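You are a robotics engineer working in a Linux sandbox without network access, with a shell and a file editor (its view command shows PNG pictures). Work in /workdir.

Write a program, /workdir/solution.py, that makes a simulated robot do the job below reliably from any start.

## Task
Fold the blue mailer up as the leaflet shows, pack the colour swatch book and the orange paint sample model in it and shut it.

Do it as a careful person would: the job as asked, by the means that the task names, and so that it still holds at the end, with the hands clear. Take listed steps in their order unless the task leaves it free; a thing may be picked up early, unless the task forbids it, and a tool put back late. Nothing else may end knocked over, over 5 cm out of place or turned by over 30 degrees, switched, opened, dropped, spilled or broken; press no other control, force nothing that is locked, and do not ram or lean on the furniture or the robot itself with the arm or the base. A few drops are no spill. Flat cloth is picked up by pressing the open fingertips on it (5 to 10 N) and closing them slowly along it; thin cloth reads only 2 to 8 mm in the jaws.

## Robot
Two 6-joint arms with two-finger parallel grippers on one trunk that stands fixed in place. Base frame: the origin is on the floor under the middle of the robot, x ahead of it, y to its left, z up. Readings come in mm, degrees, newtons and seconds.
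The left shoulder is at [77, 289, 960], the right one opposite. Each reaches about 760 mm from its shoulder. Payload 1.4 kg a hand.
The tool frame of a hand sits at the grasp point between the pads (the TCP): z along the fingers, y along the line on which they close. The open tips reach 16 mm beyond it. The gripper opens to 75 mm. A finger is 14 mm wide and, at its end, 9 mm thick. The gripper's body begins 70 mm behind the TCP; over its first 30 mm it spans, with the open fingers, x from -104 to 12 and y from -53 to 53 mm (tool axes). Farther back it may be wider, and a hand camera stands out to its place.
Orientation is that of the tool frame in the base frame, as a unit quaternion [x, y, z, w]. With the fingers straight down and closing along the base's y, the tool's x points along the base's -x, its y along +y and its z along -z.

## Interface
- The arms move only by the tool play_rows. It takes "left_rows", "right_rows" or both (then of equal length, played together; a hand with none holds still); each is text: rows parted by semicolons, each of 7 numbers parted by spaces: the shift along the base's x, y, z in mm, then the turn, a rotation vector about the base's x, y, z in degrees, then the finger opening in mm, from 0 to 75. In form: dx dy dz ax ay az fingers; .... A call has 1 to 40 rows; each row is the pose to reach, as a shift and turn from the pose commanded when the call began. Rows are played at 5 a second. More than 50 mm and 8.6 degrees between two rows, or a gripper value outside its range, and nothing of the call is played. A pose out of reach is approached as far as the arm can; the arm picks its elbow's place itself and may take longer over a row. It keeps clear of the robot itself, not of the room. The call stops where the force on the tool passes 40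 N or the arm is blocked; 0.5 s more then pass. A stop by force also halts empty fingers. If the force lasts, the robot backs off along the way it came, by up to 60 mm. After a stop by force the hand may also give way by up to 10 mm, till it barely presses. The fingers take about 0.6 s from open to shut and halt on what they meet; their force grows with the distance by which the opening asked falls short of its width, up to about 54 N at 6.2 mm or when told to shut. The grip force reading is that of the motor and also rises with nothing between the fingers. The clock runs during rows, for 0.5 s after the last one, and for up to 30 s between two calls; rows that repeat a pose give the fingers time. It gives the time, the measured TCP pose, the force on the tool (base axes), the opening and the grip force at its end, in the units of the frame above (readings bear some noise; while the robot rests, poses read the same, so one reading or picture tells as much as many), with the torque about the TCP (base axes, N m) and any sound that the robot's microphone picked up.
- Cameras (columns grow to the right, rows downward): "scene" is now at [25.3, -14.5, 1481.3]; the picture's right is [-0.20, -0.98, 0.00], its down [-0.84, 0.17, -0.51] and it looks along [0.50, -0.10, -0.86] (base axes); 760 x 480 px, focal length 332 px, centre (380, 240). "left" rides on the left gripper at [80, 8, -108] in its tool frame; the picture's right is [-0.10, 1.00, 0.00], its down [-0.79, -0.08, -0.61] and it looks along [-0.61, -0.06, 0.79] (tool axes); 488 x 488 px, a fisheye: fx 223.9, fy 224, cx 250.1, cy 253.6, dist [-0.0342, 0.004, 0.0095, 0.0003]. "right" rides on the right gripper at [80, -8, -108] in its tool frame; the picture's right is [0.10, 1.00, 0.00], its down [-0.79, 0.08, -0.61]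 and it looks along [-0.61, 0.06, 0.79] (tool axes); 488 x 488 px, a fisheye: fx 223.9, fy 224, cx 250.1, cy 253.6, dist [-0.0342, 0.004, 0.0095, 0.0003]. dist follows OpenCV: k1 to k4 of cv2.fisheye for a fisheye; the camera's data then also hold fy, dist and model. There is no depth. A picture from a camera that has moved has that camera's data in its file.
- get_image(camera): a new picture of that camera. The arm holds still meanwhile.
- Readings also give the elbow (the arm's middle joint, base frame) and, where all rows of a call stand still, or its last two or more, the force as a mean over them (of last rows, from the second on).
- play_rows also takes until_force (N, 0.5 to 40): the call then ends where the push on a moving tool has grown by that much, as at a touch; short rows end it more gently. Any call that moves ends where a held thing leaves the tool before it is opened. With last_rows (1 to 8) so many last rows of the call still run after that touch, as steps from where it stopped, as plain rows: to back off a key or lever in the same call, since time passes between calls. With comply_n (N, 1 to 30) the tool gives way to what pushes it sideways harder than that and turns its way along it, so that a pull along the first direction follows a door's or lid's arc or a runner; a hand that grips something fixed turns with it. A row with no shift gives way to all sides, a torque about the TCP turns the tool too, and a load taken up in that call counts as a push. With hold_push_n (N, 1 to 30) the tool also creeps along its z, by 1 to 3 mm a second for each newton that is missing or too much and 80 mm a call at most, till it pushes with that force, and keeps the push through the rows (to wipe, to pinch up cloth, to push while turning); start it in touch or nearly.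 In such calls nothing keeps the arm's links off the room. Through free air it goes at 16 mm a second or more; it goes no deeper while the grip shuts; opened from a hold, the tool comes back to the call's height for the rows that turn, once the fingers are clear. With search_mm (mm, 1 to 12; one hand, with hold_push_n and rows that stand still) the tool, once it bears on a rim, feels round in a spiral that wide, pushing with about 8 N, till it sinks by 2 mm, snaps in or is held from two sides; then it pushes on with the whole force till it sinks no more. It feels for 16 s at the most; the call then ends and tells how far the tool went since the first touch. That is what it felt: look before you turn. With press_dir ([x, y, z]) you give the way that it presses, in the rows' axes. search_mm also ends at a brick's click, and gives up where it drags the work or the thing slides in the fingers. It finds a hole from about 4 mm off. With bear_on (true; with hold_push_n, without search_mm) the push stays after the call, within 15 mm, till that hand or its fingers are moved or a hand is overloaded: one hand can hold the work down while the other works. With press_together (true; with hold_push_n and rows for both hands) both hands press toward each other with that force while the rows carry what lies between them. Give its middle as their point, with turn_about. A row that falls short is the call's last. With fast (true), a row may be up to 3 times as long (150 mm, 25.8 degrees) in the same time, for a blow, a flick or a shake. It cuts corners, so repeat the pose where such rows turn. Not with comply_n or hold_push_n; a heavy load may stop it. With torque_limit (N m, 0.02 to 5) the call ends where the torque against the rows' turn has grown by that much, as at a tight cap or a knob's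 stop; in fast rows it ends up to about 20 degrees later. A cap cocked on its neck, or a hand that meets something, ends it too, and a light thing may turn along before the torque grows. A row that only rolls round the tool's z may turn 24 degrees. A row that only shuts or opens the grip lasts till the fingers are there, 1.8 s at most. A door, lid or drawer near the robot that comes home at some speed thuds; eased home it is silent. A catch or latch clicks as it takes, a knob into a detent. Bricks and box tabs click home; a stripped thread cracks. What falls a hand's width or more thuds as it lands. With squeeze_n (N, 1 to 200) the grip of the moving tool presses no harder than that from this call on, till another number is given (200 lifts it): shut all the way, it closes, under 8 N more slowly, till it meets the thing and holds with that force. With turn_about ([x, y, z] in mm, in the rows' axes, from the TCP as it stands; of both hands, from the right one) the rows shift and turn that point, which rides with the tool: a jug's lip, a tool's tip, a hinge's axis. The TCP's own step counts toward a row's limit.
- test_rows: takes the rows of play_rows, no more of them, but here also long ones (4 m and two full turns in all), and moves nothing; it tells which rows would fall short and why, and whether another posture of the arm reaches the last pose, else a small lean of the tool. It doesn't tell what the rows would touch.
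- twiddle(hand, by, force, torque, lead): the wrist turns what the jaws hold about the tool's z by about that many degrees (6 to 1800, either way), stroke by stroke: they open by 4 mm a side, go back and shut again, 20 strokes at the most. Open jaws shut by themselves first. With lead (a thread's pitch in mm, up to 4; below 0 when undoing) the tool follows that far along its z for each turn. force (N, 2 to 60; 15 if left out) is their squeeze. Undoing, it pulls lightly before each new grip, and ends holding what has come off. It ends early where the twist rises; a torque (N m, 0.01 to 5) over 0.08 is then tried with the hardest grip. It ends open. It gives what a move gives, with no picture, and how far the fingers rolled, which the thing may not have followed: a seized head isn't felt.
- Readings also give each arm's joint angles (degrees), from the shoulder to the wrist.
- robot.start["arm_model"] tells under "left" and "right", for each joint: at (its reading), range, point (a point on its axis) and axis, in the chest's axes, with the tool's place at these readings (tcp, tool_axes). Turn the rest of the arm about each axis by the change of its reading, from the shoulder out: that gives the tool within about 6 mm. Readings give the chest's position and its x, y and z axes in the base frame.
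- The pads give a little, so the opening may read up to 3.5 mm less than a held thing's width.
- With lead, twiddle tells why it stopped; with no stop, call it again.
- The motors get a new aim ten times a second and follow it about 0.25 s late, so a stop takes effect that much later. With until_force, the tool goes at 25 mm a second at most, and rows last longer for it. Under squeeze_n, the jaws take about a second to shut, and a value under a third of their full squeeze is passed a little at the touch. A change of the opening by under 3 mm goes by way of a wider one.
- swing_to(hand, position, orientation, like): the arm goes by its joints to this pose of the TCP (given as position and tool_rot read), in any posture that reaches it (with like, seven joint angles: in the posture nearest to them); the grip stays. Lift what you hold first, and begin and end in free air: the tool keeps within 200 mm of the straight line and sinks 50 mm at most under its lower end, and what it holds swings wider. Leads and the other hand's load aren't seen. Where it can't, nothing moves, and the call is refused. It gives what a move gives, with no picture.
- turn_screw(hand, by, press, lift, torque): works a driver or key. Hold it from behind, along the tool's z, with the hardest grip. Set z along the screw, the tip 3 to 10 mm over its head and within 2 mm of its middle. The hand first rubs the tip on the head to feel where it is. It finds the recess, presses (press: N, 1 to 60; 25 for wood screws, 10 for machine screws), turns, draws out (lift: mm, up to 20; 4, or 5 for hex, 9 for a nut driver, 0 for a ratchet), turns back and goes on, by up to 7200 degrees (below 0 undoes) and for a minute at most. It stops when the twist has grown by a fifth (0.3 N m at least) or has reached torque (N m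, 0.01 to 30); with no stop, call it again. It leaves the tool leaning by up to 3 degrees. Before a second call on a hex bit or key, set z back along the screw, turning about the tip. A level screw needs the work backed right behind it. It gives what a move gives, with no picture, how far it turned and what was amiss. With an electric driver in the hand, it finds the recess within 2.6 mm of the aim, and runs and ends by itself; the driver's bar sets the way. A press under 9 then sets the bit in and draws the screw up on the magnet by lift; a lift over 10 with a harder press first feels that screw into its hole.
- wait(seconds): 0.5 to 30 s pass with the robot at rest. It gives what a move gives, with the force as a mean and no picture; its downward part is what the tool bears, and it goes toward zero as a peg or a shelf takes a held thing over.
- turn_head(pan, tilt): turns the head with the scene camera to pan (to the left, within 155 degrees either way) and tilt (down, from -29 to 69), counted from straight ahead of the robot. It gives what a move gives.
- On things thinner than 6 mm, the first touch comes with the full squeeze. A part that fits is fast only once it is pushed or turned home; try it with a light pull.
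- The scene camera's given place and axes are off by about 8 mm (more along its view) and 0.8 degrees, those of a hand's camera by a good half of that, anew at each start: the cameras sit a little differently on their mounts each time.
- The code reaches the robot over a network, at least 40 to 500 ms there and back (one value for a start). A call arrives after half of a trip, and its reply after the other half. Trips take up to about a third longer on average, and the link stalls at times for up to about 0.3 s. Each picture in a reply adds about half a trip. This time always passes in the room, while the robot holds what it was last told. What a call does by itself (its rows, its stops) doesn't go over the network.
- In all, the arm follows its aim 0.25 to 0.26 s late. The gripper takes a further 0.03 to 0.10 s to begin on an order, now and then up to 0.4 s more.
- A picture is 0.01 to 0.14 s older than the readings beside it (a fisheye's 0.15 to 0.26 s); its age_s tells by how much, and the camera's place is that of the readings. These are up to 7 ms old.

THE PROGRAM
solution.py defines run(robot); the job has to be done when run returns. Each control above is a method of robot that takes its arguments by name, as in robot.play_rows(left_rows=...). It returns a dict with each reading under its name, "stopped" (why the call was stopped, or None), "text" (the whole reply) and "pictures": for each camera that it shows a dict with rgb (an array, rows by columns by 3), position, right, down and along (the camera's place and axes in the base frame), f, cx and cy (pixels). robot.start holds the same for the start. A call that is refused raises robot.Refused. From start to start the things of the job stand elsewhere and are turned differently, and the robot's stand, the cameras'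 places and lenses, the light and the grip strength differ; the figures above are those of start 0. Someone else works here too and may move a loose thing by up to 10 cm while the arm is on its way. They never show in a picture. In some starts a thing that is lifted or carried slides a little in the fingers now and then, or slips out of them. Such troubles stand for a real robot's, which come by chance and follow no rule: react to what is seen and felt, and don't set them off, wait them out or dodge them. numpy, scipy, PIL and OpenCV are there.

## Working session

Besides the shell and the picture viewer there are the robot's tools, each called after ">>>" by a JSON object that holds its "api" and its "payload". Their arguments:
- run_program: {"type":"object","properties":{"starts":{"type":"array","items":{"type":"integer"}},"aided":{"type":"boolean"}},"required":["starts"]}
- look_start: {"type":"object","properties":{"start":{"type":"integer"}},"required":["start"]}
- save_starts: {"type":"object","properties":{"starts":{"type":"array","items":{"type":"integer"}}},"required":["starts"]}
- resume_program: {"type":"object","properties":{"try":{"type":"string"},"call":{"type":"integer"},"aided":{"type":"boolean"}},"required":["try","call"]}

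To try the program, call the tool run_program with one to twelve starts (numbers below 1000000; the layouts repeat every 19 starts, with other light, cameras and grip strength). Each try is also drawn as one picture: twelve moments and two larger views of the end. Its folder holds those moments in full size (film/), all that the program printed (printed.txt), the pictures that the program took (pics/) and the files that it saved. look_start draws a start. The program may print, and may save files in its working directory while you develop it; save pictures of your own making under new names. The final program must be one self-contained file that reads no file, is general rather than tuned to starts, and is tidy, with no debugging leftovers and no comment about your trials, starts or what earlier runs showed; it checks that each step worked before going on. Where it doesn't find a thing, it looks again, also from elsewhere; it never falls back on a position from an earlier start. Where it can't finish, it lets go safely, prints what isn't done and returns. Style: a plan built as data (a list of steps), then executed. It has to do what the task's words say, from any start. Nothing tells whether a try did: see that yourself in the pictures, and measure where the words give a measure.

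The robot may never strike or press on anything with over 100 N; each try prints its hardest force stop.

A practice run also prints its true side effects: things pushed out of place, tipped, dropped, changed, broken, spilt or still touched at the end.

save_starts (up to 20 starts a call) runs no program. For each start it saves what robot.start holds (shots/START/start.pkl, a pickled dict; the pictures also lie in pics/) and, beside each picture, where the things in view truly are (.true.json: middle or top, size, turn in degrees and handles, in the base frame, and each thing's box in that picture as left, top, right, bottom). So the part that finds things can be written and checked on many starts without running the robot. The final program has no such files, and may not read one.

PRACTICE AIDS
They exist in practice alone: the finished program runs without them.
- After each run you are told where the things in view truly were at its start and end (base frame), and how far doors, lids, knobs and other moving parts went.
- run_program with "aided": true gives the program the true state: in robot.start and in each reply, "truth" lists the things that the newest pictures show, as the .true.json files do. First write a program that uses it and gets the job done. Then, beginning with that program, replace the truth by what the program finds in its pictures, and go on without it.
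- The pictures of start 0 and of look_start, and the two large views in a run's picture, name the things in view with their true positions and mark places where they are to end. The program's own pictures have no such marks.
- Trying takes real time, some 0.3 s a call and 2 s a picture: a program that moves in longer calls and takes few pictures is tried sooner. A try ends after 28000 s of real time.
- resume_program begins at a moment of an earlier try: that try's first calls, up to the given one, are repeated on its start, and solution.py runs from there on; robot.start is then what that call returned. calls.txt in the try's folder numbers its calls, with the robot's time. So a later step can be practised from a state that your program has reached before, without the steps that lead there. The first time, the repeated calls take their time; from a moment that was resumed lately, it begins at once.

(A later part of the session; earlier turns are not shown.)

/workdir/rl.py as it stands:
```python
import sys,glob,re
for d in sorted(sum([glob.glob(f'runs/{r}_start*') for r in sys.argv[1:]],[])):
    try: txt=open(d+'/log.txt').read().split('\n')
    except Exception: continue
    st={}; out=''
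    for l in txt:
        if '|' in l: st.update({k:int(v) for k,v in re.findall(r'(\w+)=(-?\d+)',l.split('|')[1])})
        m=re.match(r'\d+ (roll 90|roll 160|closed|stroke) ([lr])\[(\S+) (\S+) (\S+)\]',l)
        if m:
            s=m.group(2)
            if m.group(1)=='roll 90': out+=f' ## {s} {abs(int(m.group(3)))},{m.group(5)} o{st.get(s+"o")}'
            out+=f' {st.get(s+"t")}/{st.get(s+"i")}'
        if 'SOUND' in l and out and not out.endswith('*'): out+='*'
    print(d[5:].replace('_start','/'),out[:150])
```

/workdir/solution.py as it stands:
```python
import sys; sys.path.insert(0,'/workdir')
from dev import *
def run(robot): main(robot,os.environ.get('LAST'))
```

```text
truly, parts that move: blue mailer right lid wing turns from 90 (shut) to 0 (open) degrees: 0 at the start, -0.5 to 148.7 on the way, 89 at the end; blue mailer tuck flap turns from 90 (shut) to 0 (open) degrees: -0 at the start, -2.1 to 123.6 on the way, 88 at the end; blue mailer lid turns from 90 (shut) to 0 (open) degrees: -0 at the start, -0.4 to 91.5 on the way, 91.5 at the end; blue mailer right back ear turns from 90 (shut) to 0 (open) degrees: 0 at the start, -8.7 to 153 on the way, 89.5 at the end; blue mailer right front ear turns from 90 (shut) to 0 (open) degrees: -0 at the start, -27.1 to 138.7 on the way, 89.4 at the end; blue mailer back wall turns from 90 (shut) to 0 (open) degrees: -0 at the start, -0.1 to 140.4 on the way, 91.2 at the end; blue mailer front wall turns from 90 (shut) to 0 (open) degrees: 0 at the start, 0 to 147.9 on the way, 85.8 at the end; blue mailer left lid wing turns from 90 (shut) to 0 (open) degrees: 0 at the start, 0 to 149.8 on the way, 89 at the end

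start 241: the program ran to its end; ended at 982 s after 531 calls; force stops 0; side effects: none; picture: runs/054_start241/film.png
truly, at the start (base frame, mm): blue mailer middle [310.0, 294.0, 741.0], turned -123.0 degrees; colour swatch book middle [466.0, -165.0, 752.0], turned -146.0 degrees; blue mailer inside top [314.0, 291.0, 743.0], turned -123.0 degrees; orange paint sample model middle [422.0, -103.0, 753.0], turned -141.0 degrees; blue mailer front wall middle [242.0, 338.0, 741.0], turned to 0.0 degrees (shut 90.0, open 0.0); blue mailer right outer wall middle [245.0, 194.0, 741.0], turned to -0.0 degrees (shut 90.0, open 0.0); blue mailer back wall middle [379.0, 249.0, 741.0], turned to -0.0 degrees (shut 90.0, open 0.0); blue mailer right front ear middle [184.0, 248.0, 741.0], turned to -0.0 degrees (shut 90.0, open 0.0); blue mailer right back ear middle [319.0, 159.0, 741.0], turned to 0.0 degrees (shut 90.0, open 0.0); blue mailer right wall top middle [227.0, 165.0, 741.0], turned to -0.0 degrees (shut 90.0, open 0.0); blue mailer left outer wall middle [375.0, 393.0, 741.0], turned to -0.0 degrees (shut 90.0, open 0.0); blue mailer right inner wall middle [209.0, 138.0, 741.0], turned to -0.0 degrees (shut 90.0, open 0.0); blue mailer left front ear middle [302.0, 428.0, 741.0], turned to -0.0 degrees (shut 90.0, open 0.0); blue mailer left back ear middle [437.0, 340.0, 741.0], turned to 0.0 degrees (shut 90.0, open 0.0); blue mailer lid middle [446.0, 205.0, 741.0], turned to -0.0 degrees (shut 90.0, open 0.0); blue mailer right lid wing middle [392.0, 122.0, 741.0], turned to 0.0 degrees (shut 90.0, open 0.0)
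truly, at the end (base frame, mm): blue mailer middle [424.0, 92.0, 741.0], turned -139.0 degrees; orange paint sample model middle [419.0, 96.0, 768.0], turned -139.0 degrees; blue mailer front wall middle [389.0, 133.0, 772.0], turned to 85.1 degrees (shut 90.0, open 0.0); blue mailer tuck flap middle [392.0, 129.0, 771.0], turned to 87.2 degrees (shut 90.0, open 0.0); blue mailer left wall top middle [488.0, 149.0, 803.0], turned to 82.3 degrees (shut 90.0, open 0.0); white sample tray middle [434.0, -122.0, 745.0], turned -144.0 degrees; blue mailer lid middle [425.0, 92.0, 800.0], turned to 92.1 degrees (shut 90.0, open 0.0); blue mailer left inner wall middle [486.0, 146.0, 774.0], turned to 97.0 degrees (shut 90.0, open 0.0); blue mailer left lid wing middle [484.0, 142.0, 778.0], turned to 89.9 degrees (shut 90.0, open 0.0); blue mailer left outer wall middle [491.0, 151.0, 772.0], turned to 89.6 degrees (shut 90.0, open 0.0); blue mailer right wall top middle [360.0, 36.0, 803.0], turned to 81.8 degrees (shut 90.0, open 0.0); blue mailer right lid wing middle [368.0, 40.0, 778.0], turned to 89.0 degrees (shut 90.0, open 0.0); blue mailer right inner wall middle [363.0, 39.0, 774.0], turned to 97.4 degrees (shut 90.0, open 0.0); blue mailer right outer wall middle [358.0, 34.0, 772.0], turned to 89.6 degrees (shut 90.0, open 0.0); blue mailer back wall middle [458.0, 54.0, 772.0], turned to 90.5 degrees (shut 90.0, open 0.0)
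truly, parts that move: blue mailer front wall turns from 90 (shut) to 0 (open) degrees: 0 at the start, -0.1 to 144.7 on the way, 85.1 at the end; blue mailer right outer wall turns from 90 (shut) to 0 (open) degrees: -0 at the start, -0.3 to 90.4 on the way, 89.6 at the end; blue mailer back wall turns from 90 (shut) to 0 (open) degrees: -0 at the start, -1.7 to 140.1 on the way, 90.5 at the end; blue mailer right front ear turns from 90 (shut) to 0 (open) degrees: -0 at the start, -22.2 to 135.5 on the way, 89.4 at the end; blue mailer right back ear turns from 90 (shut) to 0 (open) degrees: 0 at the start, -8.1 to 149.1 on the way, 89.4 at the end; blue mailer right wall top turns from 90 (shut) to 0 (open) degrees: -0 at the start, -0 to 98.5 on the way, 81.8 at the end; blue mailer left outer wall turns from 90 (shut) to 0 (open) degrees: -0 at the start, -0 to 90.4 on the way, 89.6 at the end; blue mailer right inner wall turns from 90 (shut) to 0 (open) degrees: -0 at the start, -0 to 99.5 on the way, 97.4 at the end

start 242: the program ran to its end; ended at 919 s after 506 calls; force stops 0; side effects: none; picture: runs/054_start242/film.png
truly, at the start (base frame, mm): blue mailer middle [427.0, 276.0, 741.0], turned -70.0 degrees; colour swatch book middle [502.0, -77.0, 752.0], turned -67.0 degrees; blue mailer inside top [431.0, 277.0, 743.0], turned -70.0 degrees; orange paint sample model middle [434.0, -110.0, 753.0], turned -62.0 degrees; blue mailer front wall middle [350.0, 248.0, 741.0], turned to 0.0 degrees (shut 90.0, open 0.0); blue mailer left front ear middle [315.0, 349.0, 741.0], turned to -0.0 degrees (shut 90.0, open 0.0); blue mailer left outer wall middle [387.0, 388.0, 741.0], turned to -0.0 degrees (shut 90.0, open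 0.0); blue mailer right front ear middle [388.0, 147.0, 741.0], turned to -0.0 degrees (shut 90.0, open 0.0); blue mailer left wall top middle [375.0, 420.0, 741.0], turned to -0.0 degrees (shut 90.0, open 0.0); blue mailer left inner wall middle [364.0, 451.0, 741.0], turned to -0.0 degrees (shut 90.0, open 0.0); blue mailer right outer wall middle [468.0, 164.0, 741.0], turned to -0.0 degrees (shut 90.0, open 0.0); blue mailer left back ear middle [466.0, 405.0, 741.0], turned to 0.0 degrees (shut 90.0, open 0.0); blue mailer back wall middle [504.0, 304.0, 741.0], turned to -0.0 degrees (shut 90.0, open 0.0); blue mailer right wall top middle [479.0, 132.0, 741.0], turned to -0.0 degrees (shut 90.0, open 0.0); blue mailer right back ear middle [540.0, 203.0, 741.0], turned to 0.0 degrees (shut 90.0, open 0.0); blue mailer right inner wall middle [491.0, 101.0, 741.0], turned to -0.0 degrees (shut 90.0, open 0.0)
truly, at the end (base frame, mm): blue mailer middle [447.0, 130.0, 741.0], turned -38.0 degrees; blue mailer inside top [450.0, 133.0, 743.0], turned -38.0 degrees; blue mailer left wall top middle [380.0, 183.0, 803.0], turned to 83.4 degrees (shut 90.0, open 0.0); blue mailer left outer wall middle [377.0, 185.0, 772.0], turned to 89.6 degrees (shut 90.0, open 0.0); blue mailer left lid wing middle [387.0, 179.0, 778.0], turned to 89.0 degrees (shut 90.0, open 0.0); blue mailer left inner wall middle [383.0, 180.0, 774.0], turned to 95.9 degrees (shut 90.0, open 0.0); blue mailer left front ear middle [361.0, 158.0, 772.0], turned to 89.4 degrees (shut 90.0, open 0.0); blue mailer lid middle [447.0, 130.0, 800.0], turned to 91.4 degrees (shut 90.0, open 0.0); blue mailer back wall middle [479.0, 170.0, 772.0], turned to 91.3 degrees (shut 90.0, open 0.0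); blue mailer tuck flap middle [417.0, 92.0, 771.0], turned to 88.1 degrees (shut 90.0, open 0.0); blue mailer front wall middle [414.0, 88.0, 772.0], turned to 85.5 degrees (shut 90.0, open 0.0); blue mailer right wall top middle [515.0, 78.0, 803.0], turned to 82.3 degrees (shut 90.0, open 0.0); blue mailer right lid wing middle [509.0, 84.0, 778.0], turned to 90.9 degrees (shut 90.0, open 0.0); white sample tray middle [475.0, -99.0, 745.0], turned -67.0 degrees; blue mailer right inner wall middle [512.0, 80.0, 774.0], turned to 97.0 degrees (shut 90.0, open 0.0); blue mailer right outer wall middle [517.0, 76.0, 772.0], turned to 89.6 degrees (shut 90.0, open 0.0)
truly, parts that move: blue mailer front wall turns from 90 (shut) to 0 (open) degrees: 0 at the start, 0 to 146.6 on the way, 85.5 at the end; blue mailer left front ear turns from 90 (shut) to 0 (open) degrees: -0 at the start, -23.4 to 142.5 on the way, 89.4 at the end; blue mailer left outer wall turns from 90 (shut) to 0 (open) degrees: -0 at the start, -0 to 90.4 on the way, 89.6 at the end; blue mailer right front ear turns from 90 (shut) to 0 (open) degrees: -0 at the start, -23.4 to 140.6 on the way, 89.4 at the end; blue mailer left wall top turns from 90 (shut) to 0 (open) degrees: -0 at the start, -0 to 93.8 on the way, 83.4 at the end; blue mailer left inner wall turns from 90 (shut) to 0 (open) degrees: -0 at the start, -0 to 97.9 on the way, 95.9 at the end; blue mailer right outer wall turns from 90 (shut) to 0 (open) degrees: -0 at the start, -0.3 to 90.5 on the way, 89.6 at the end; blue mailer left back ear turns from 90 (shut) to 0 (open) degrees: 0 at the start, -1 to 145.5 on the way, 89.5 at the end

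start 244: the program ran to its end; ended at 1085 s after 520 calls; force stops 0; side effects: none; picture: runs/054_start244/film.png
truly, at the start (base frame, mm): blue mailer middle [379.0, 108.0, 741.0], turned -80.0 degrees; colour swatch book middle [533.0, -203.0, 752.0], turned 93.0 degrees; blue mailer inside top [383.0, 108.0, 743.0], turned -80.0 degrees; orange paint sample model middle [609.0, -196.0, 753.0], turned 98.0 degrees; blue mailer front wall middle [299.0, 93.0, 741.0], turned to 0.0 degrees (shut 90.0, open 0.0); blue mailer left front ear middle [281.0, 199.0, 741.0], turned to -0.0 degrees (shut 90.0, open 0.0); blue mailer left outer wall middle [358.0, 225.0, 741.0], turned to -0.0 degrees (shut 90.0, open 0.0); blue mailer right front ear middle [319.0, -12.0, 741.0], turned to -0.0 degrees (shut 90.0, open 0.0); blue mailer left wall top middle [353.0, 258.0, 741.0], turned to -0.0 degrees (shut 90.0, open 0.0); blue mailer back wall middle [460.0, 122.0, 741.0], turned to -0.0 degrees (shut 90.0, open 0.0); blue mailer right outer wall middle [400.0, -10.0, 741.0], turned to -0.0 degrees (shut 90.0, open 0.0); blue mailer left back ear middle [440.0, 227.0, 741.0], turned to 0.0 degrees (shut 90.0, open 0.0); blue mailer left inner wall middle [347.0, 290.0, 741.0], turned to -0.0 degrees (shut 90.0, open 0.0); blue mailer right wall top middle [406.0, -43.0, 741.0], turned to -0.0 degrees (shut 90.0, open 0.0); blue mailer right back ear middle [477.0, 16.0, 741.0], turned to 0.0 degrees (shut 90.0, open 0.0); blue mailer right inner wall middle [412.0, -75.0, 741.0], turned to -0.0 degrees (shut 90.0, open 0.0)
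truly, at the end (base frame, mm): blue mailer inside top [410.0, 12.0, 743.0], turned -48.0 degrees; blue mailer left wall top middle [349.0, 72.0, 802.0], turned to 91.6 degrees (shut 90.0, open 0.0); blue mailer left outer wall middle [347.0, 74.0, 772.0], turned to 89.5 degrees (shut 90.0, open 0.0); blue mailer left inner wall middle [352.0, 69.0, 773.0], turned to 87.7 degrees (shut 90.0, open 0.0); blue mailer left lid wing middle [356.0, 67.0, 778.0], turned to 90.7 degrees (shut 90.0, open 0.0); blue mailer left front ear middle [326.0, 51.0, 772.0], turned to 89.4 degrees (shut 90.0, open 0.0); blue mailer right front ear middle [441.0, -75.0, 772.0], turned to 89.4 degrees (shut 90.0, open 0.0); blue mailer right wall top middle [464.0, -54.0, 803.0], turned to 84.5 degrees (shut 90.0, open 0.0); blue mailer front wall middle [367.0, -27.0, 772.0], turned to 85.6 degrees (shut 90.0, open 0.0); white sample tray middle [579.0, -197.0, 745.0], turned 96.0 degrees; blue mailer tuck flap middle [371.0, -24.0, 771.0], turned to 88.1 degrees (shut 90.0, open 0.0); blue mailer back wall middle [444.0, 43.0, 772.0], turned to 91.3 degrees (shut 90.0, open 0.0); blue mailer right outer wall middle [467.0, -56.0, 772.0], turned to 89.6 degrees (shut 90.0, open 0.0); blue mailer right inner wall middle [462.0, -51.0, 773.0], turned to 94.8 degrees (shut 90.0, open 0.0); blue mailer right lid wing middle [460.0, -47.0, 778.0], turned to 89.0 degrees (shut 90.0, open 0.0); blue mailer lid middle [407.0, 9.0, 800.0], turned to 91.4 degrees (shut 90.0, open 0.0)
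truly, parts that move: blue mailer front wall turns from 90 (shut) to 0 (open) degrees: 0 at the start, 0 to 144.1 on the way, 85.6 at the end; blue mailer left front ear turns from 90 (shut) to 0 (open) degrees: -0 at the start, -16.5 to 144.3 on the way, 89.4 at the end; blue mailer left outer wall turns from 90 (shut) to 0 (open) degrees: -0 at the start, -0 to 90.4 on the way, 89.5 at the end; blue mailer right front ear turns from 90 (shut) to 0 (open) degrees: -0 at the start, -16.5 to 146.4 on the way, 89.4 at the end; blue mailer left wall top turns from 90 (shut) to 0 (open) degrees: -0 at the start, -0 to 98 on the way, 91.6 at the end; blue mailer back wall turns from 90 (shut) to 0 (open) degrees: -0 at the start, -0.2 to 139.9 on the way, 91.3 at the end; blue mailer right outer wall turns from 90 (shut) to 0 (open) degrees: -0 at the start, -0.1 to 90.4 on the way, 89.6 at the end; blue mailer left back ear turns from 90 (shut) to 0 (open) degrees: 0 at the start, -1.2 to 143.5 on the way, 89.4 at the end

start 245: the program ran to its end; ended at 1091 s after 506 calls; force stops 0; side effects: none; picture: runs/054_start245/film.png
truly, at the start (base frame, mm): blue mailer middle [429.0, 126.0, 741.0], turned 138.0 degrees; colour swatch book middle [385.0, -326.0, 752.0], turned 168.0 degrees; blue mailer inside top [426.0, 123.0, 743.0], turned 138.0 degrees; orange paint sample model middle [398.0, -251.0, 753.0], turned 173.0 degrees; blue mailer right back ear middle [295.0, 137.0, 741.0], turned to 0.0 degrees (shut 90.0, open 0.0); blue mailer back wall middle [374.0, 65.0, 741.0], turned to -0.0 degrees (shut 90.0, open 0.0); blue mailer right lid wing middle [247.0, 71.0, 741.0], turned to 0.0 degrees (shut 90.0, open 0.0);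 blue mailer right outer wall middle [340.0, 205.0, 741.0], turned to -0.0 degrees (shut 90.0, open 0.0); white sample tray middle [391.0, -290.0, 745.0], turned 170.0 degrees; blue mailer lid middle [321.0, 5.0, 741.0], turned to -0.0 degrees (shut 90.0, open 0.0); blue mailer right wall top middle [314.0, 228.0, 741.0], turned to -0.0 degrees (shut 90.0, open 0.0); blue mailer right inner wall middle [290.0, 250.0, 741.0], turned to -0.0 degrees (shut 90.0, open 0.0); blue mailer left lid wing middle [395.0, -61.0, 741.0], turned to 0.0 degrees (shut 90.0, open 0.0); blue mailer right front ear middle [402.0, 258.0, 741.0], turned to -0.0 degrees (shut 90.0, open 0.0); blue mailer tuck flap middle [270.0, -53.0, 741.0], turned to -0.0 degrees (shut 90.0, open 0.0); blue mailer left back ear middle [456.0, -5.0, 741.0], turned to 0.0 degrees (shut 90.0, open 0.0)
truly, at the end (base frame, mm): blue mailer inside top [429.0, 44.0, 743.0], turned -49.0 degrees; white sample tray middle [392.0, -284.0, 745.0], turned 170.0 degrees; blue mailer left wall top middle [370.0, 106.0, 802.0], turned to 93.0 degrees (shut 90.0, open 0.0); blue mailer left outer wall middle [368.0, 108.0, 772.0], turned to 89.6 degrees (shut 90.0, open 0.0); blue mailer left inner wall middle [372.0, 103.0, 772.0], turned to 86.3 degrees (shut 90.0, open 0.0); blue mailer left lid wing middle [376.0, 101.0, 778.0], turned to 89.0 degrees (shut 90.0, open 0.0); blue mailer left front ear middle [347.0, 86.0, 771.0], turned to 89.4 degrees (shut 90.0, open 0.0); blue mailer back wall middle [464.0, 75.0, 772.0], turned to 91.3 degrees (shut 90.0, open 0.0); blue mailer lid middle [426.0, 42.0, 800.0], turned to 91.4 degrees (shut 90.0, open 0.0); blue mailer right wall top middle [482.0, -22.0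, 803.0], turned to 82.8 degrees (shut 90.0, open 0.0); blue mailer tuck flap middle [389.0, 10.0, 771.0], turned to 88.1 degrees (shut 90.0, open 0.0); blue mailer front wall middle [386.0, 7.0, 772.0], turned to 87.6 degrees (shut 90.0, open 0.0)
truly, parts that move: blue mailer right back ear turns from 90 (shut) to 0 (open) degrees: 0 at the start, -6.8 to 150.4 on the way, 89.4 at the end; blue mailer back wall turns from 90 (shut) to 0 (open) degrees: -0 at the start, -0 to 139.5 on the way, 91.3 at the end; blue mailer right lid wing turns from 90 (shut) to 0 (open) degrees: 0 at the start, -0.1 to 147.7 on the way, 89 at the end; blue mailer right outer wall turns from 90 (shut) to 0 (open) degrees: -0 at the start, -0 to 90.4 on the way, 89.6 at the end; blue mailer lid turns from 90 (shut) to 0 (open) degrees: -0 at the start, -1.2 to 91.4 on the way, 91.4 at the end; blue mailer right wall top turns from 90 (shut) to 0 (open) degrees: -0 at the start, -0.1 to 99.5 on the way, 82.8 at the end; blue mailer right inner wall turns from 90 (shut) to 0 (open) degrees: -0 at the start, -0 to 98.3 on the way, 96.4 at the end; blue mailer left lid wing turns from 90 (shut) to 0 (open) degrees: 0 at the start, -0.8 to 151 on the way, 89 at the end

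start 243: the program ran to its end; ended at 1141 s after 553 calls; force stops 0; side effects: none; picture: runs/054_start243/film.png
truly, at the start (base frame, mm): blue mailer middle [366.0, 271.0, 741.0], turned -47.0 degrees; colour swatch book middle [269.0, -11.0, 752.0], turned 104.0 degrees; blue mailer inside top [369.0, 274.0, 743.0], turned -47.0 degrees; orange paint sample model middle [342.0, 11.0, 753.0], turned 109.0 degrees; white sample tray middle [304.0, -1.0, 745.0], turned 106.0 degrees; blue mailer right front ear middle [380.0, 137.0, 741.0], turned to -0.0 degrees (shut 90.0, open 0.0); blue mailer left front ear middle [234.0, 295.0, 741.0], turned to -0.0 degrees (shut 90.0, open 0.0); blue mailer front wall middle [306.0, 215.0, 741.0], turned to 0.0 degrees (shut 90.0, open 0.0); blue mailer left outer wall middle [285.0, 358.0, 741.0], turned to -0.0 degrees (shut 90.0, open 0.0); blue mailer left wall top middle [262.0, 383.0, 741.0], turned to -0.0 degrees (shut 90.0, open 0.0); blue mailer left inner wall middle [240.0, 407.0, 741.0], turned to -0.0 degrees (shut 90.0, open 0.0); blue mailer right outer wall middle [447.0, 183.0, 741.0], turned to -0.0 degrees (shut 90.0, open 0.0); blue mailer right wall top middle [470.0, 158.0, 741.0], turned to -0.0 degrees (shut 90.0, open 0.0); blue mailer left back ear middle [352.0, 404.0, 741.0], turned to 0.0 degrees (shut 90.0, open 0.0); blue mailer back wall middle [426.0, 327.0, 741.0], turned to -0.0 degrees (shut 90.0, open 0.0); blue mailer right inner wall middle [492.0, 134.0, 741.0], turned to -0.0 degrees (shut 90.0, open 0.0)
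truly, at the end (base frame, mm): blue mailer left wall top middle [315.0, 294.0, 803.0], turned to 80.8 degrees (shut 90.0, open 0.0); blue mailer left outer wall middle [312.0, 295.0, 772.0], turned to 89.6 degrees (shut 90.0, open 0.0); blue mailer left lid wing middle [324.0, 292.0, 778.0], turned to 91.6 degrees (shut 90.0, open 0.0); blue mailer left inner wall middle [319.0, 293.0, 774.0], turned to 98.5 degrees (shut 90.0, open 0.0); blue mailer left front ear middle [304.0, 266.0, 772.0], turned to 89.4 degrees (shut 90.0, open 0.0); blue mailer lid middle [395.0, 263.0, 800.0], turned to 91.4 degrees (shut 90.0, open 0.0); blue mailer back wall middle [413.0, 310.0, 772.0], turned to 91.3 degrees (shut 90.0, open 0.0); blue mailer tuck flap middle [376.0, 217.0, 771.0], turned to 88.1 degrees (shut 90.0, open 0.0); blue mailer front wall middle [375.0, 213.0, 772.0], turned to 86.7 degrees (shut 90.0, open 0.0); blue mailer right wall top middle [474.0, 231.0, 803.0], turned to 85.2 degrees (shut 90.0, open 0.0); blue mailer right inner wall middle [470.0, 233.0, 773.0], turned to 94.1 degrees (shut 90.0, open 0.0); blue mailer right outer wall middle [477.0, 230.0, 772.0], turned to 89.6 degrees (shut 90.0, open 0.0); white sample tray middle [314.0, 6.0, 745.0], turned 106.0 degrees
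truly, parts that move: blue mailer right front ear turns from 90 (shut) to 0 (open) degrees: -0 at the start, -26.4 to 138.9 on the way, 89.4 at the end; blue mailer left front ear turns from 90 (shut) to 0 (open) degrees: -0 at the start, -26.4 to 143.6 on the way, 89.4 at the end; blue mailer front wall turns from 90 (shut) to 0 (open) degrees: 0 at the start, 0 to 147.6 on the way, 86.7 at the end; blue mailer left outer wall turns from 90 (shut) to 0 (open) degrees: -0 at the start, -0 to 90.4 on the way, 89.6 at the end; blue mailer left wall top turns from 90 (shut) to 0 (open) degrees: -0 at the start, -0 to 98 on the way, 80.8 at the end; blue mailer left inner wall turns from 90 (shut) to 0 (open) degrees: -0 at the start, -0 to 111 on the way, 98.5 at the end; blue mailer right outer wall turns from 90 (shut) to 0 (open) degrees: -0 at the start, -0.1 to 90.4 on the way, 89.6 at the end; blue mailer right wall top turns from 90 (shut) to 0 (open) degrees: -0 at the start, -0.1 to 98 on the way, 85.2 at the end

start 233: the program ran to its end; ended at 935 s after 518 calls; force stops 0; side effects: none; picture: runs/054_start233/film.png
truly, at the start (base frame, mm): blue mailer middle [428.0, 197.0, 741.0], turned -106.0 degrees; colour swatch book middle [508.0, -290.0, 752.0], turned -148.0 degrees; blue mailer inside top [432.0, 196.0, 743.0], turned -106.0 degrees; orange paint sample model middle [466.0, -227.0, 753.0], turned -143.0 degrees; blue mailer front wall middle [350.0, 219.0, 741.0], turned to 0.0 degrees (shut 90.0, open 0.0); blue mailer right front ear middle [321.0, 116.0, 741.0], turned to -0.0 degrees (shut 90.0, open 0.0); blue mailer right outer wall middle [395.0, 82.0, 741.0], turned to -0.0 degrees (shut 90.0, open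 0.0); blue mailer left front ear middle [380.0, 322.0, 741.0], turned to -0.0 degrees (shut 90.0, open 0.0); blue mailer right wall top middle [386.0, 50.0, 741.0], turned to -0.0 degrees (shut 90.0, open 0.0); blue mailer back wall middle [507.0, 174.0, 741.0], turned to -0.0 degrees (shut 90.0, open 0.0); blue mailer left outer wall middle [461.0, 311.0, 741.0], turned to -0.0 degrees (shut 90.0, open 0.0); blue mailer right inner wall middle [377.0, 18.0, 741.0], turned to -0.0 degrees (shut 90.0, open 0.0); blue mailer right back ear middle [476.0, 71.0, 741.0], turned to 0.0 degrees (shut 90.0, open 0.0); blue mailer left wall top middle [470.0, 344.0, 741.0], turned to -0.0 degrees (shut 90.0, open 0.0); blue mailer left back ear middle [535.0, 278.0, 741.0], turned to 0.0 degrees (shut 90.0, open 0.0); blue mailer left inner wall middle [480.0, 375.0, 741.0], turned to -0.0 degrees (shut 90.0, open 0.0)
truly, at the end (base frame, mm): blue mailer middle [429.0, 4.0, 741.0], turned -133.0 degrees; orange paint sample model middle [428.0, 8.0, 768.0], turned -132.0 degrees; white sample tray middle [490.0, -264.0, 745.0], turned -147.0 degrees; blue mailer right wall top middle [370.0, -58.0, 803.0], turned to 82.1 degrees (shut 90.0, open 0.0); blue mailer right outer wall middle [368.0, -61.0, 772.0], turned to 89.6 degrees (shut 90.0, open 0.0); blue mailer right inner wall middle [373.0, -55.0, 774.0], turned to 97.1 degrees (shut 90.0, open 0.0); blue mailer right lid wing middle [377.0, -53.0, 778.0], turned to 89.0 degrees (shut 90.0, open 0.0); blue mailer front wall middle [390.0, 41.0, 772.0], turned to 85.9 degrees (shut 90.0, open 0.0); blue mailer tuck flap middle [393.0, 37.0, 771.0], turned to 88.1 degrees (shut 90.0, open 0.0); blue mailer left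 wall top middle [487.0, 66.0, 803.0], turned to 82.5 degrees (shut 90.0, open 0.0); blue mailer left outer wall middle [489.0, 68.0, 772.0], turned to 89.6 degrees (shut 90.0, open 0.0); blue mailer left inner wall middle [485.0, 63.0, 774.0], turned to 96.8 degrees (shut 90.0, open 0.0); blue mailer left lid wing middle [483.0, 59.0, 778.0], turned to 89.1 degrees (shut 90.0, open 0.0); blue mailer lid middle [429.0, 4.0, 800.0], turned to 91.4 degrees (shut 90.0, open 0.0); blue mailer back wall middle [466.0, -31.0, 772.0], turned to 91.3 degrees (shut 90.0, open 0.0)
truly, parts that move: blue mailer front wall turns from 90 (shut) to 0 (open) degrees: 0 at the start, 0 to 146.4 on the way, 85.9 at the end; blue mailer right front ear turns from 90 (shut) to 0 (open) degrees: -0 at the start, -22.8 to 139.7 on the way, 89.4 at the end; blue mailer right outer wall turns from 90 (shut) to 0 (open) degrees: -0 at the start, -1.1 to 90.4 on the way, 89.6 at the end; blue mailer left front ear turns from 90 (shut) to 0 (open) degrees: -0 at the start, -22.8 to 145 on the way, 89.4 at the end; blue mailer right wall top turns from 90 (shut) to 0 (open) degrees: -0 at the start, -0 to 98.5 on the way, 82.1 at the end; blue mailer back wall turns from 90 (shut) to 0 (open) degrees: -0 at the start, -0.3 to 140.3 on the way, 91.3 at the end; blue mailer left outer wall turns from 90 (shut) to 0 (open) degrees: -0 at the start, -0 to 90.4 on the way, 89.6 at the end; blue mailer right inner wall turns from 90 (shut) to 0 (open) degrees: -0 at the start, -0 to 99.1 on the way, 97.1 at the end
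```

```bash
cd /workdir; export OMP_NUM_THREADS=1 OPENBLAS_NUM_THREADS=1; ./tb 054; grep -h "END" runs/054*/log.txt | sed 's/.*col/col/' | tr '\n' ';'; echo; python3 rl.py 054; grep -h " gap " runs/054*/log.txt | awk '{print $3,$4}' | tr '\n' ';'; grep -h "gripped" runs/054*/log.txt | awk '{print $3}' | tr '\n' ' '
```

```text
# 199: front wall: left hand has lost what it held;
# 220: 2 front wall: front panel stays flat;
# 228: 
# 232: 
# 233: 
# 234: 
# 236: 
# 241: 
# 242: 
# 243: 
# 244: 
# 245: 
col[0 -8 10 y2 t0] ora[-5 -7 27 y3 t0];col[4 -7 10 y1 t0] ora[-8 -10 27 y3 t0];col[-11 -5 10 y-1 t0] ora[2 -2 27 y178 t0];col[-3 -1 10 y0 t0] ora[-10 -1 27 y1 t0];col[-3 -3 10 y-1 t0] ora[-2 -3 27 y1 t0];col[-1 -6 10 y179 t0] ora[-4 -8 27 y174 t0];col[10 -9 10 y0 t0] ora[3 -7 27 y179 t0];col[1 -6 10 y-1 t0] ora[1 -6 27 y0 t0];col[-6 -4 10 y-179 t0] ora[-8 -6 27 y4 t0];col[6 -9 10 y-180 t0] ora[1 -7 27 y-180 t0];col[6 -3 10 y2 t0] ora[2 -4 27 y-179 t0];col[-3 -0 10 y0 t0] ora[2 -3 27 y1 t0];
054/199  ## l 76,62 o84 93/10 98/62* 82/98 ## r 73,60 o88 91/10 97/62* 82/99
054/220  ## l 78,65 o87 88/10 97/62 69/111* 84/96 ## r 74,62 o83 90/12 98/61 69/111* 80/100
054/228  ## l 76,59 o89 93/10 93/70* 82/98 ## r 74,61 o87 91/10 98/62* 82/99
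054/232  ## l 75,63 o85 92/10 98/62 70/110* 89/92 ## r 72,55 o87 95/14 98/63* 82/98
054/233  ## l 78,60 o86 94/10 85/78 68/112* 82/98 ## r 75,56 o88 97/10 87/76* 81/99
054/234  ## l 78,61 o85 94/10 94/70 70/110* 85/96 ## r 74,57 o89 94/11 98/63 69/111* 92/89
054/236  ## l 78,64 o84 90/11 90/70 71/109* 90/91 ## r 74,57 o90 92/15 97/63 74/106* 92/88
054/241  ## l 78,65 o82 90/11 87/78 70/110* 83/97 ## r 74,60 o90 92/10 92/75* 81/100
054/242  ## l 77,64 o82 93/10 93/68* 82/98 ## r 68,59 o88 92/11 98/63 77/104* 82/99
054/243  ## l 75,61 o84 94/10 98/60 69/111* 80/100 ## r 78,61 o85 94/9 98/62 70/110 70/110 79/102* 81/102
054/244  ## l 74,62 o87 90/11 98/61 77/104* 90/90 ## r 78,59 o87 95/11 97/63* 84/96
054/245  ## l 73,63 o87 91/10 91/72 74/106* 95/86 ## r 74,57 o90 94/10 98/61* 82/98
38 0.63;36 0.70;35 0.66;37 0.64;37 0.66;37 0.48;42 0.63;37 0.62;37 0.56;39 0.64;36 0.65;37 0.65;35.1 40.2 35.3 40.4 34.9 40.1 35.0 39.7 35.4 39.0 35.1 40.9 36.1 40.9 35.2 40.0 35.0 39.7 34.9 39.2 34.8 38.8 35.2 39.9 
```

```bash
cd /workdir && export OMP_NUM_THREADS=1 OPENBLAS_NUM_THREADS=1 && timeout 120 python3 build.py && cp final.py solution.py && wc solution.py && grep -n "self.note\|note(" solution.py | head; awk 'length>130' solution.py | head; grep -n "open(\|truth\|pickle\|savez\|imwrite" solution.py | head
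```

```text
2265 lines; longest 129 >130: 0
once: ['__eq__']
  2264  13875 114985 solution.py
```

>>> {"api": "run_program", "payload": {"starts": [250,251,252,253,254,255,256,257,258,259,260,261]}}

```text
start 250: the program ran to its end; ended at 1143 s after 528 calls; force stops 0; side effects: none; picture: runs/055_start250/film.png
truly, at the start (base frame, mm): blue mailer middle [411.0, 312.0, 741.0], turned -73.0 degrees; colour swatch book middle [502.0, -52.0, 752.0], turned -116.0 degrees; blue mailer inside top [415.0, 313.0, 743.0], turned -73.0 degrees; orange paint sample model middle [433.0, -22.0, 753.0], turned -111.0 degrees; blue mailer left inner wall middle [356.0, 489.0, 741.0], turned to -0.0 degrees (shut 90.0, open 0.0); blue mailer left front ear middle [302.0, 390.0, 741.0], turned to -0.0 degrees (shut 90.0, open 0.0); blue mailer left wall top middle [366.0, 458.0, 741.0], turned to -0.0 degrees (shut 90.0, open 0.0); blue mailer left outer wall middle [376.0, 425.0, 741.0], turned to -0.0 degrees (shut 90.0, open 0.0); blue mailer front wall middle [333.0, 287.0, 741.0], turned to 0.0 degrees (shut 90.0, open 0.0); blue mailer left back ear middle [456.0, 438.0, 741.0], turned to 0.0 degrees (shut 90.0, open 0.0); white sample tray middle [469.0, -38.0, 745.0], turned -114.0 degrees; blue mailer left lid wing middle [537.0, 455.0, 741.0], turned to 0.0 degrees (shut 90.0, open 0.0); blue mailer back wall middle [489.0, 336.0, 741.0], turned to -0.0 degrees (shut 90.0, open 0.0)
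truly, at the end (base frame, mm): blue mailer left wall top middle [350.0, 248.0, 803.0], turned to 84.5 degrees (shut 90.0, open 0.0); blue mailer left outer wall middle [348.0, 250.0, 772.0], turned to 89.6 degrees (shut 90.0, open 0.0); blue mailer left lid wing middle [358.0, 245.0, 778.0], turned to 90.3 degrees (shut 90.0, open 0.0); blue mailer left inner wall middle [354.0, 246.0, 773.0], turned to 94.8 degrees (shut 90.0, open 0.0); blue mailer left front ear middle [334.0, 221.0, 772.0], turned to 89.4 degrees (shut 90.0, open 0.0); blue mailer lid middle [424.0, 205.0, 800.0], turned to 91.4 degrees (shut 90.0, open 0.0); blue mailer back wall middle [450.0, 248.0, 772.0], turned to 91.3 degrees (shut 90.0, open 0.0); blue mailer tuck flap middle [399.0, 163.0, 771.0], turned to 88.1 degrees (shut 90.0, open 0.0); blue mailer front wall middle [396.0, 158.0, 772.0], turned to 85.3 degrees (shut 90.0, open 0.0); blue mailer right wall top middle [497.0, 161.0, 803.0], turned to 87.1 degrees (shut 90.0, open 0.0); blue mailer right inner wall middle [494.0, 163.0, 773.0], turned to 92.2 degrees (shut 90.0, open 0.0); blue mailer right outer wall middle [500.0, 160.0, 772.0], turned to 89.5 degrees (shut 90.0, open 0.0); blue mailer right front ear middle [481.0, 134.0, 772.0], turned to 89.4 degrees (shut 90.0, open 0.0)
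truly, parts that move: blue mailer left inner wall turns from 90 (shut) to 0 (open) degrees: -0 at the start, -0 to 111.8 on the way, 94.8 at the end; blue mailer left front ear turns from 90 (shut) to 0 (open) degrees: -0 at the start, -24 to 146.5 on the way, 89.4 at the end; blue mailer left wall top turns from 90 (shut) to 0 (open) degrees: -0 at the start, -0.1 to 98.2 on the way, 84.5 at the end; blue mailer left outer wall turns from 90 (shut) to 0 (open) degrees: -0 at the start, -0 to 90.4 on the way, 89.6 at the end; blue mailer front wall turns from 90 (shut) to 0 (open) degrees: 0 at the start, 0 to 146.9 on the way, 85.3 at the end; blue mailer left back ear turns from 90 (shut) to 0 (open) degrees: 0 at the start, -1.1 to 145.8 on the way, 89.5 at the end; blue mailer left lid wing turns from 90 (shut) to 0 (open) degrees: 0 at the start, 0 to 154 on the way, 90.3 at the end; blue mailer back wall turns from 90 (shut) to 0 (open) degrees: -0 at the start, -0.1 to 139.5 on the way, 91.3 at the end
The mailer is folded, packed and shut.

start 251: the program ran to its end; ended at 1018 s after 494 calls; force stops 0; side effects: none; picture: runs/055_start251/film.png
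truly, at the start (base frame, mm): blue mailer middle [452.0, 178.0, 741.0], turned -66.0 degrees; colour swatch book middle [567.0, -295.0, 752.0], turned -179.0 degrees; blue mailer inside top [456.0, 180.0, 743.0], turned -66.0 degrees; orange paint sample model middle [562.0, -219.0, 753.0], turned -174.0 degrees; blue mailer left inner wall middle [376.0, 348.0, 741.0], turned to -0.0 degrees (shut 90.0, open 0.0); blue mailer left wall top middle [390.0, 318.0, 741.0], turned to -0.0 degrees (shut 90.0, open 0.0); blue mailer left outer wall middle [404.0, 287.0, 741.0], turned to -0.0 degrees (shut 90.0, open 0.0); blue mailer left front ear middle [335.0, 243.0, 741.0], turned to -0.0 degrees (shut 90.0, open 0.0); blue mailer left back ear middle [482.0, 309.0, 741.0], turned to 0.0 degrees (shut 90.0, open 0.0); white sample tray middle [565.0, -259.0, 745.0], turned -177.0 degrees; blue mailer left lid wing middle [560.0, 335.0, 741.0], turned to 0.0 degrees (shut 90.0, open 0.0); blue mailer front wall middle [377.0, 145.0, 741.0], turned to 0.0 degrees (shut 90.0, open 0.0); blue mailer back wall middle [527.0, 211.0, 741.0], turned to -0.0 degrees (shut 90.0, open 0.0)
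truly, at the end (base frame, mm): blue mailer middle [448.0, 127.0, 741.0], turned -43.0 degrees; blue mailer inside top [451.0, 130.0, 743.0], turned -43.0 degrees; blue mailer left wall top middle [385.0, 185.0, 803.0], turned to 82.2 degrees (shut 90.0, open 0.0); blue mailer left outer wall middle [383.0, 187.0, 772.0], turned to 89.6 degrees (shut 90.0, open 0.0); blue mailer left inner wall middle [388.0, 182.0, 774.0], turned to 97.0 degrees (shut 90.0, open 0.0); blue mailer left lid wing middle [392.0, 180.0, 778.0], turned to 89.0 degrees (shut 90.0, open 0.0); blue mailer left front ear middle [364.0, 161.0, 773.0], turned to 89.4 degrees (shut 90.0, open 0.0); blue mailer lid middle [448.0, 127.0, 800.0], turned to 91.4 degrees (shut 90.0, open 0.0); blue mailer back wall middle [482.0, 164.0, 772.0], turned to 91.3 degrees (shut 90.0, open 0.0); white sample tray middle [565.0, -257.0, 745.0], turned -177.0 degrees; blue mailer tuck flap middle [415.0, 91.0, 771.0], turned to 88.0 degrees (shut 90.0, open 0.0); blue mailer front wall middle [411.0, 87.0, 772.0], turned to 84.2 degrees (shut 90.0, open 0.0); blue mailer right wall top middle [510.0, 69.0, 803.0], turned to 87.5 degrees (shut 90.0, open 0.0); blue mailer right lid wing middle [506.0, 75.0, 778.0], turned to 89.1 degrees (shut 90.0, open 0.0); blue mailer right inner wall middle [508.0, 72.0, 773.0], turned to 91.8 degrees (shut 90.0, open 0.0)
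truly, parts that move: blue mailer left inner wall turns from 90 (shut) to 0 (open) degrees: -0 at the start, -0 to 108.4 on the way, 97 at the end; blue mailer left wall top turns from 90 (shut) to 0 (open) degrees: -0 at the start, -0.1 to 98.4 on the way, 82.2 at the end; blue mailer left outer wall turns from 90 (shut) to 0 (open) degrees: -0 at the start, -0.4 to 90.4 on the way, 89.6 at the end; blue mailer left front ear turns from 90 (shut) to 0 (open) degrees: -0 at the start, -24.5 to 144.5 on the way, 89.4 at the end; blue mailer left back ear turns from 90 (shut) to 0 (open) degrees: 0 at the start, -1.1 to 146.2 on the way, 89.4 at the end; blue mailer left lid wing turns from 90 (shut) to 0 (open) degrees: 0 at the start, -0.7 to 150.6 on the way, 89 at the end; blue mailer front wall turns from 90 (shut) to 0 (open) degrees: 0 at the start, 0 to 147 on the way, 84.2 at the end; blue mailer back wall turns from 90 (shut) to 0 (open) degrees: -0 at the start, -0.2 to 140 on the way, 91.3 at the end
The mailer is folded, packed and shut.

start 252: the program ran to its end; ended at 918 s after 484 calls; force stops 0; side effects: none; picture: runs/055_start252/film.png
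truly, at the start (base frame, mm): blue mailer middle [428.0, 197.0, 741.0], turned -106.0 degrees; colour swatch book middle [508.0, -290.0, 752.0], turned -148.0 degrees; blue mailer inside top [432.0, 196.0, 743.0], turned -106.0 degrees; orange paint sample model middle [466.0, -227.0, 753.0], turned -143.0 degrees; blue mailer right front ear middle [321.0, 116.0, 741.0], turned to -0.0 degrees (shut 90.0, open 0.0); blue mailer front wall middle [350.0, 219.0, 741.0], turned to 0.0 degrees (shut 90.0, open 0.0); blue mailer right outer wall middle [395.0, 82.0, 741.0], turned to -0.0 degrees (shut 90.0, open 0.0); blue mailer right wall top middle [386.0, 50.0, 741.0], turned to -0.0 degrees (shut 90.0, open 0.0); blue mailer right inner wall middle [377.0, 18.0, 741.0], turned to -0.0 degrees (shut 90.0, open 0.0); blue mailer right back ear middle [476.0, 71.0, 741.0], turned to 0.0 degrees (shut 90.0, open 0.0); blue mailer left front ear middle [380.0, 322.0, 741.0], turned to -0.0 degrees (shut 90.0, open 0.0); blue mailer back wall middle [507.0, 174.0, 741.0], turned to -0.0 degrees (shut 90.0, open 0.0); blue mailer left outer wall middle [461.0, 311.0, 741.0], turned to -0.0 degrees (shut 90.0, open 0.0); blue mailer left wall top middle [470.0, 344.0, 741.0], turned to -0.0 degrees (shut 90.0, open 0.0); blue mailer left back ear middle [535.0, 278.0, 741.0], turned to 0.0 degrees (shut 90.0, open 0.0); blue mailer right lid wing middle [557.0, 56.0, 741.0], turned to 0.0 degrees (shut 90.0, open 0.0)
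truly, at the end (base frame, mm): blue mailer middle [443.0, 8.0, 741.0], turned -123.0 degrees; orange paint sample model middle [440.0, 11.0, 768.0], turned -121.0 degrees; white sample tray middle [491.0, -266.0, 745.0], turned -147.0 degrees; blue mailer right wall top middle [397.0, -64.0, 803.0], turned to 80.5 degrees (shut 90.0, open 0.0); blue mailer right outer wall middle [395.0, -66.0, 772.0], turned to 89.6 degrees (shut 90.0, open 0.0); blue mailer left front ear middle [462.0, 97.0, 773.0], turned to 89.4 degrees (shut 90.0, open 0.0); blue mailer right inner wall middle [399.0, -60.0, 774.0], turned to 98.7 degrees (shut 90.0, open 0.0); blue mailer right lid wing middle [402.0, -58.0, 778.0], turned to 89.0 degrees (shut 90.0, open 0.0); blue mailer right front ear middle [370.0, -46.0, 773.0], turned to 89.4 degrees (shut 90.0, open 0.0); blue mailer left wall top middle [489.0, 80.0, 803.0], turned to 84.3 degrees (shut 90.0, open 0.0); blue mailer front wall middle [397.0, 38.0, 772.0], turned to 84.3 degrees (shut 90.0, open 0.0); blue mailer left outer wall middle [491.0, 83.0, 772.0], turned to 89.6 degrees (shut 90.0, open 0.0); blue mailer tuck flap middle [402.0, 35.0, 771.0], turned to 88.0 degrees (shut 90.0, open 0.0); blue mailer left inner wall middle [487.0, 77.0, 774.0], turned to 95.0 degrees (shut 90.0, open 0.0); blue mailer left lid wing middle [486.0, 72.0, 778.0], turned to 89.0 degrees (shut 90.0, open 0.0); blue mailer lid middle [443.0, 8.0, 800.0], turned to 91.4 degrees (shut 90.0, open 0.0)
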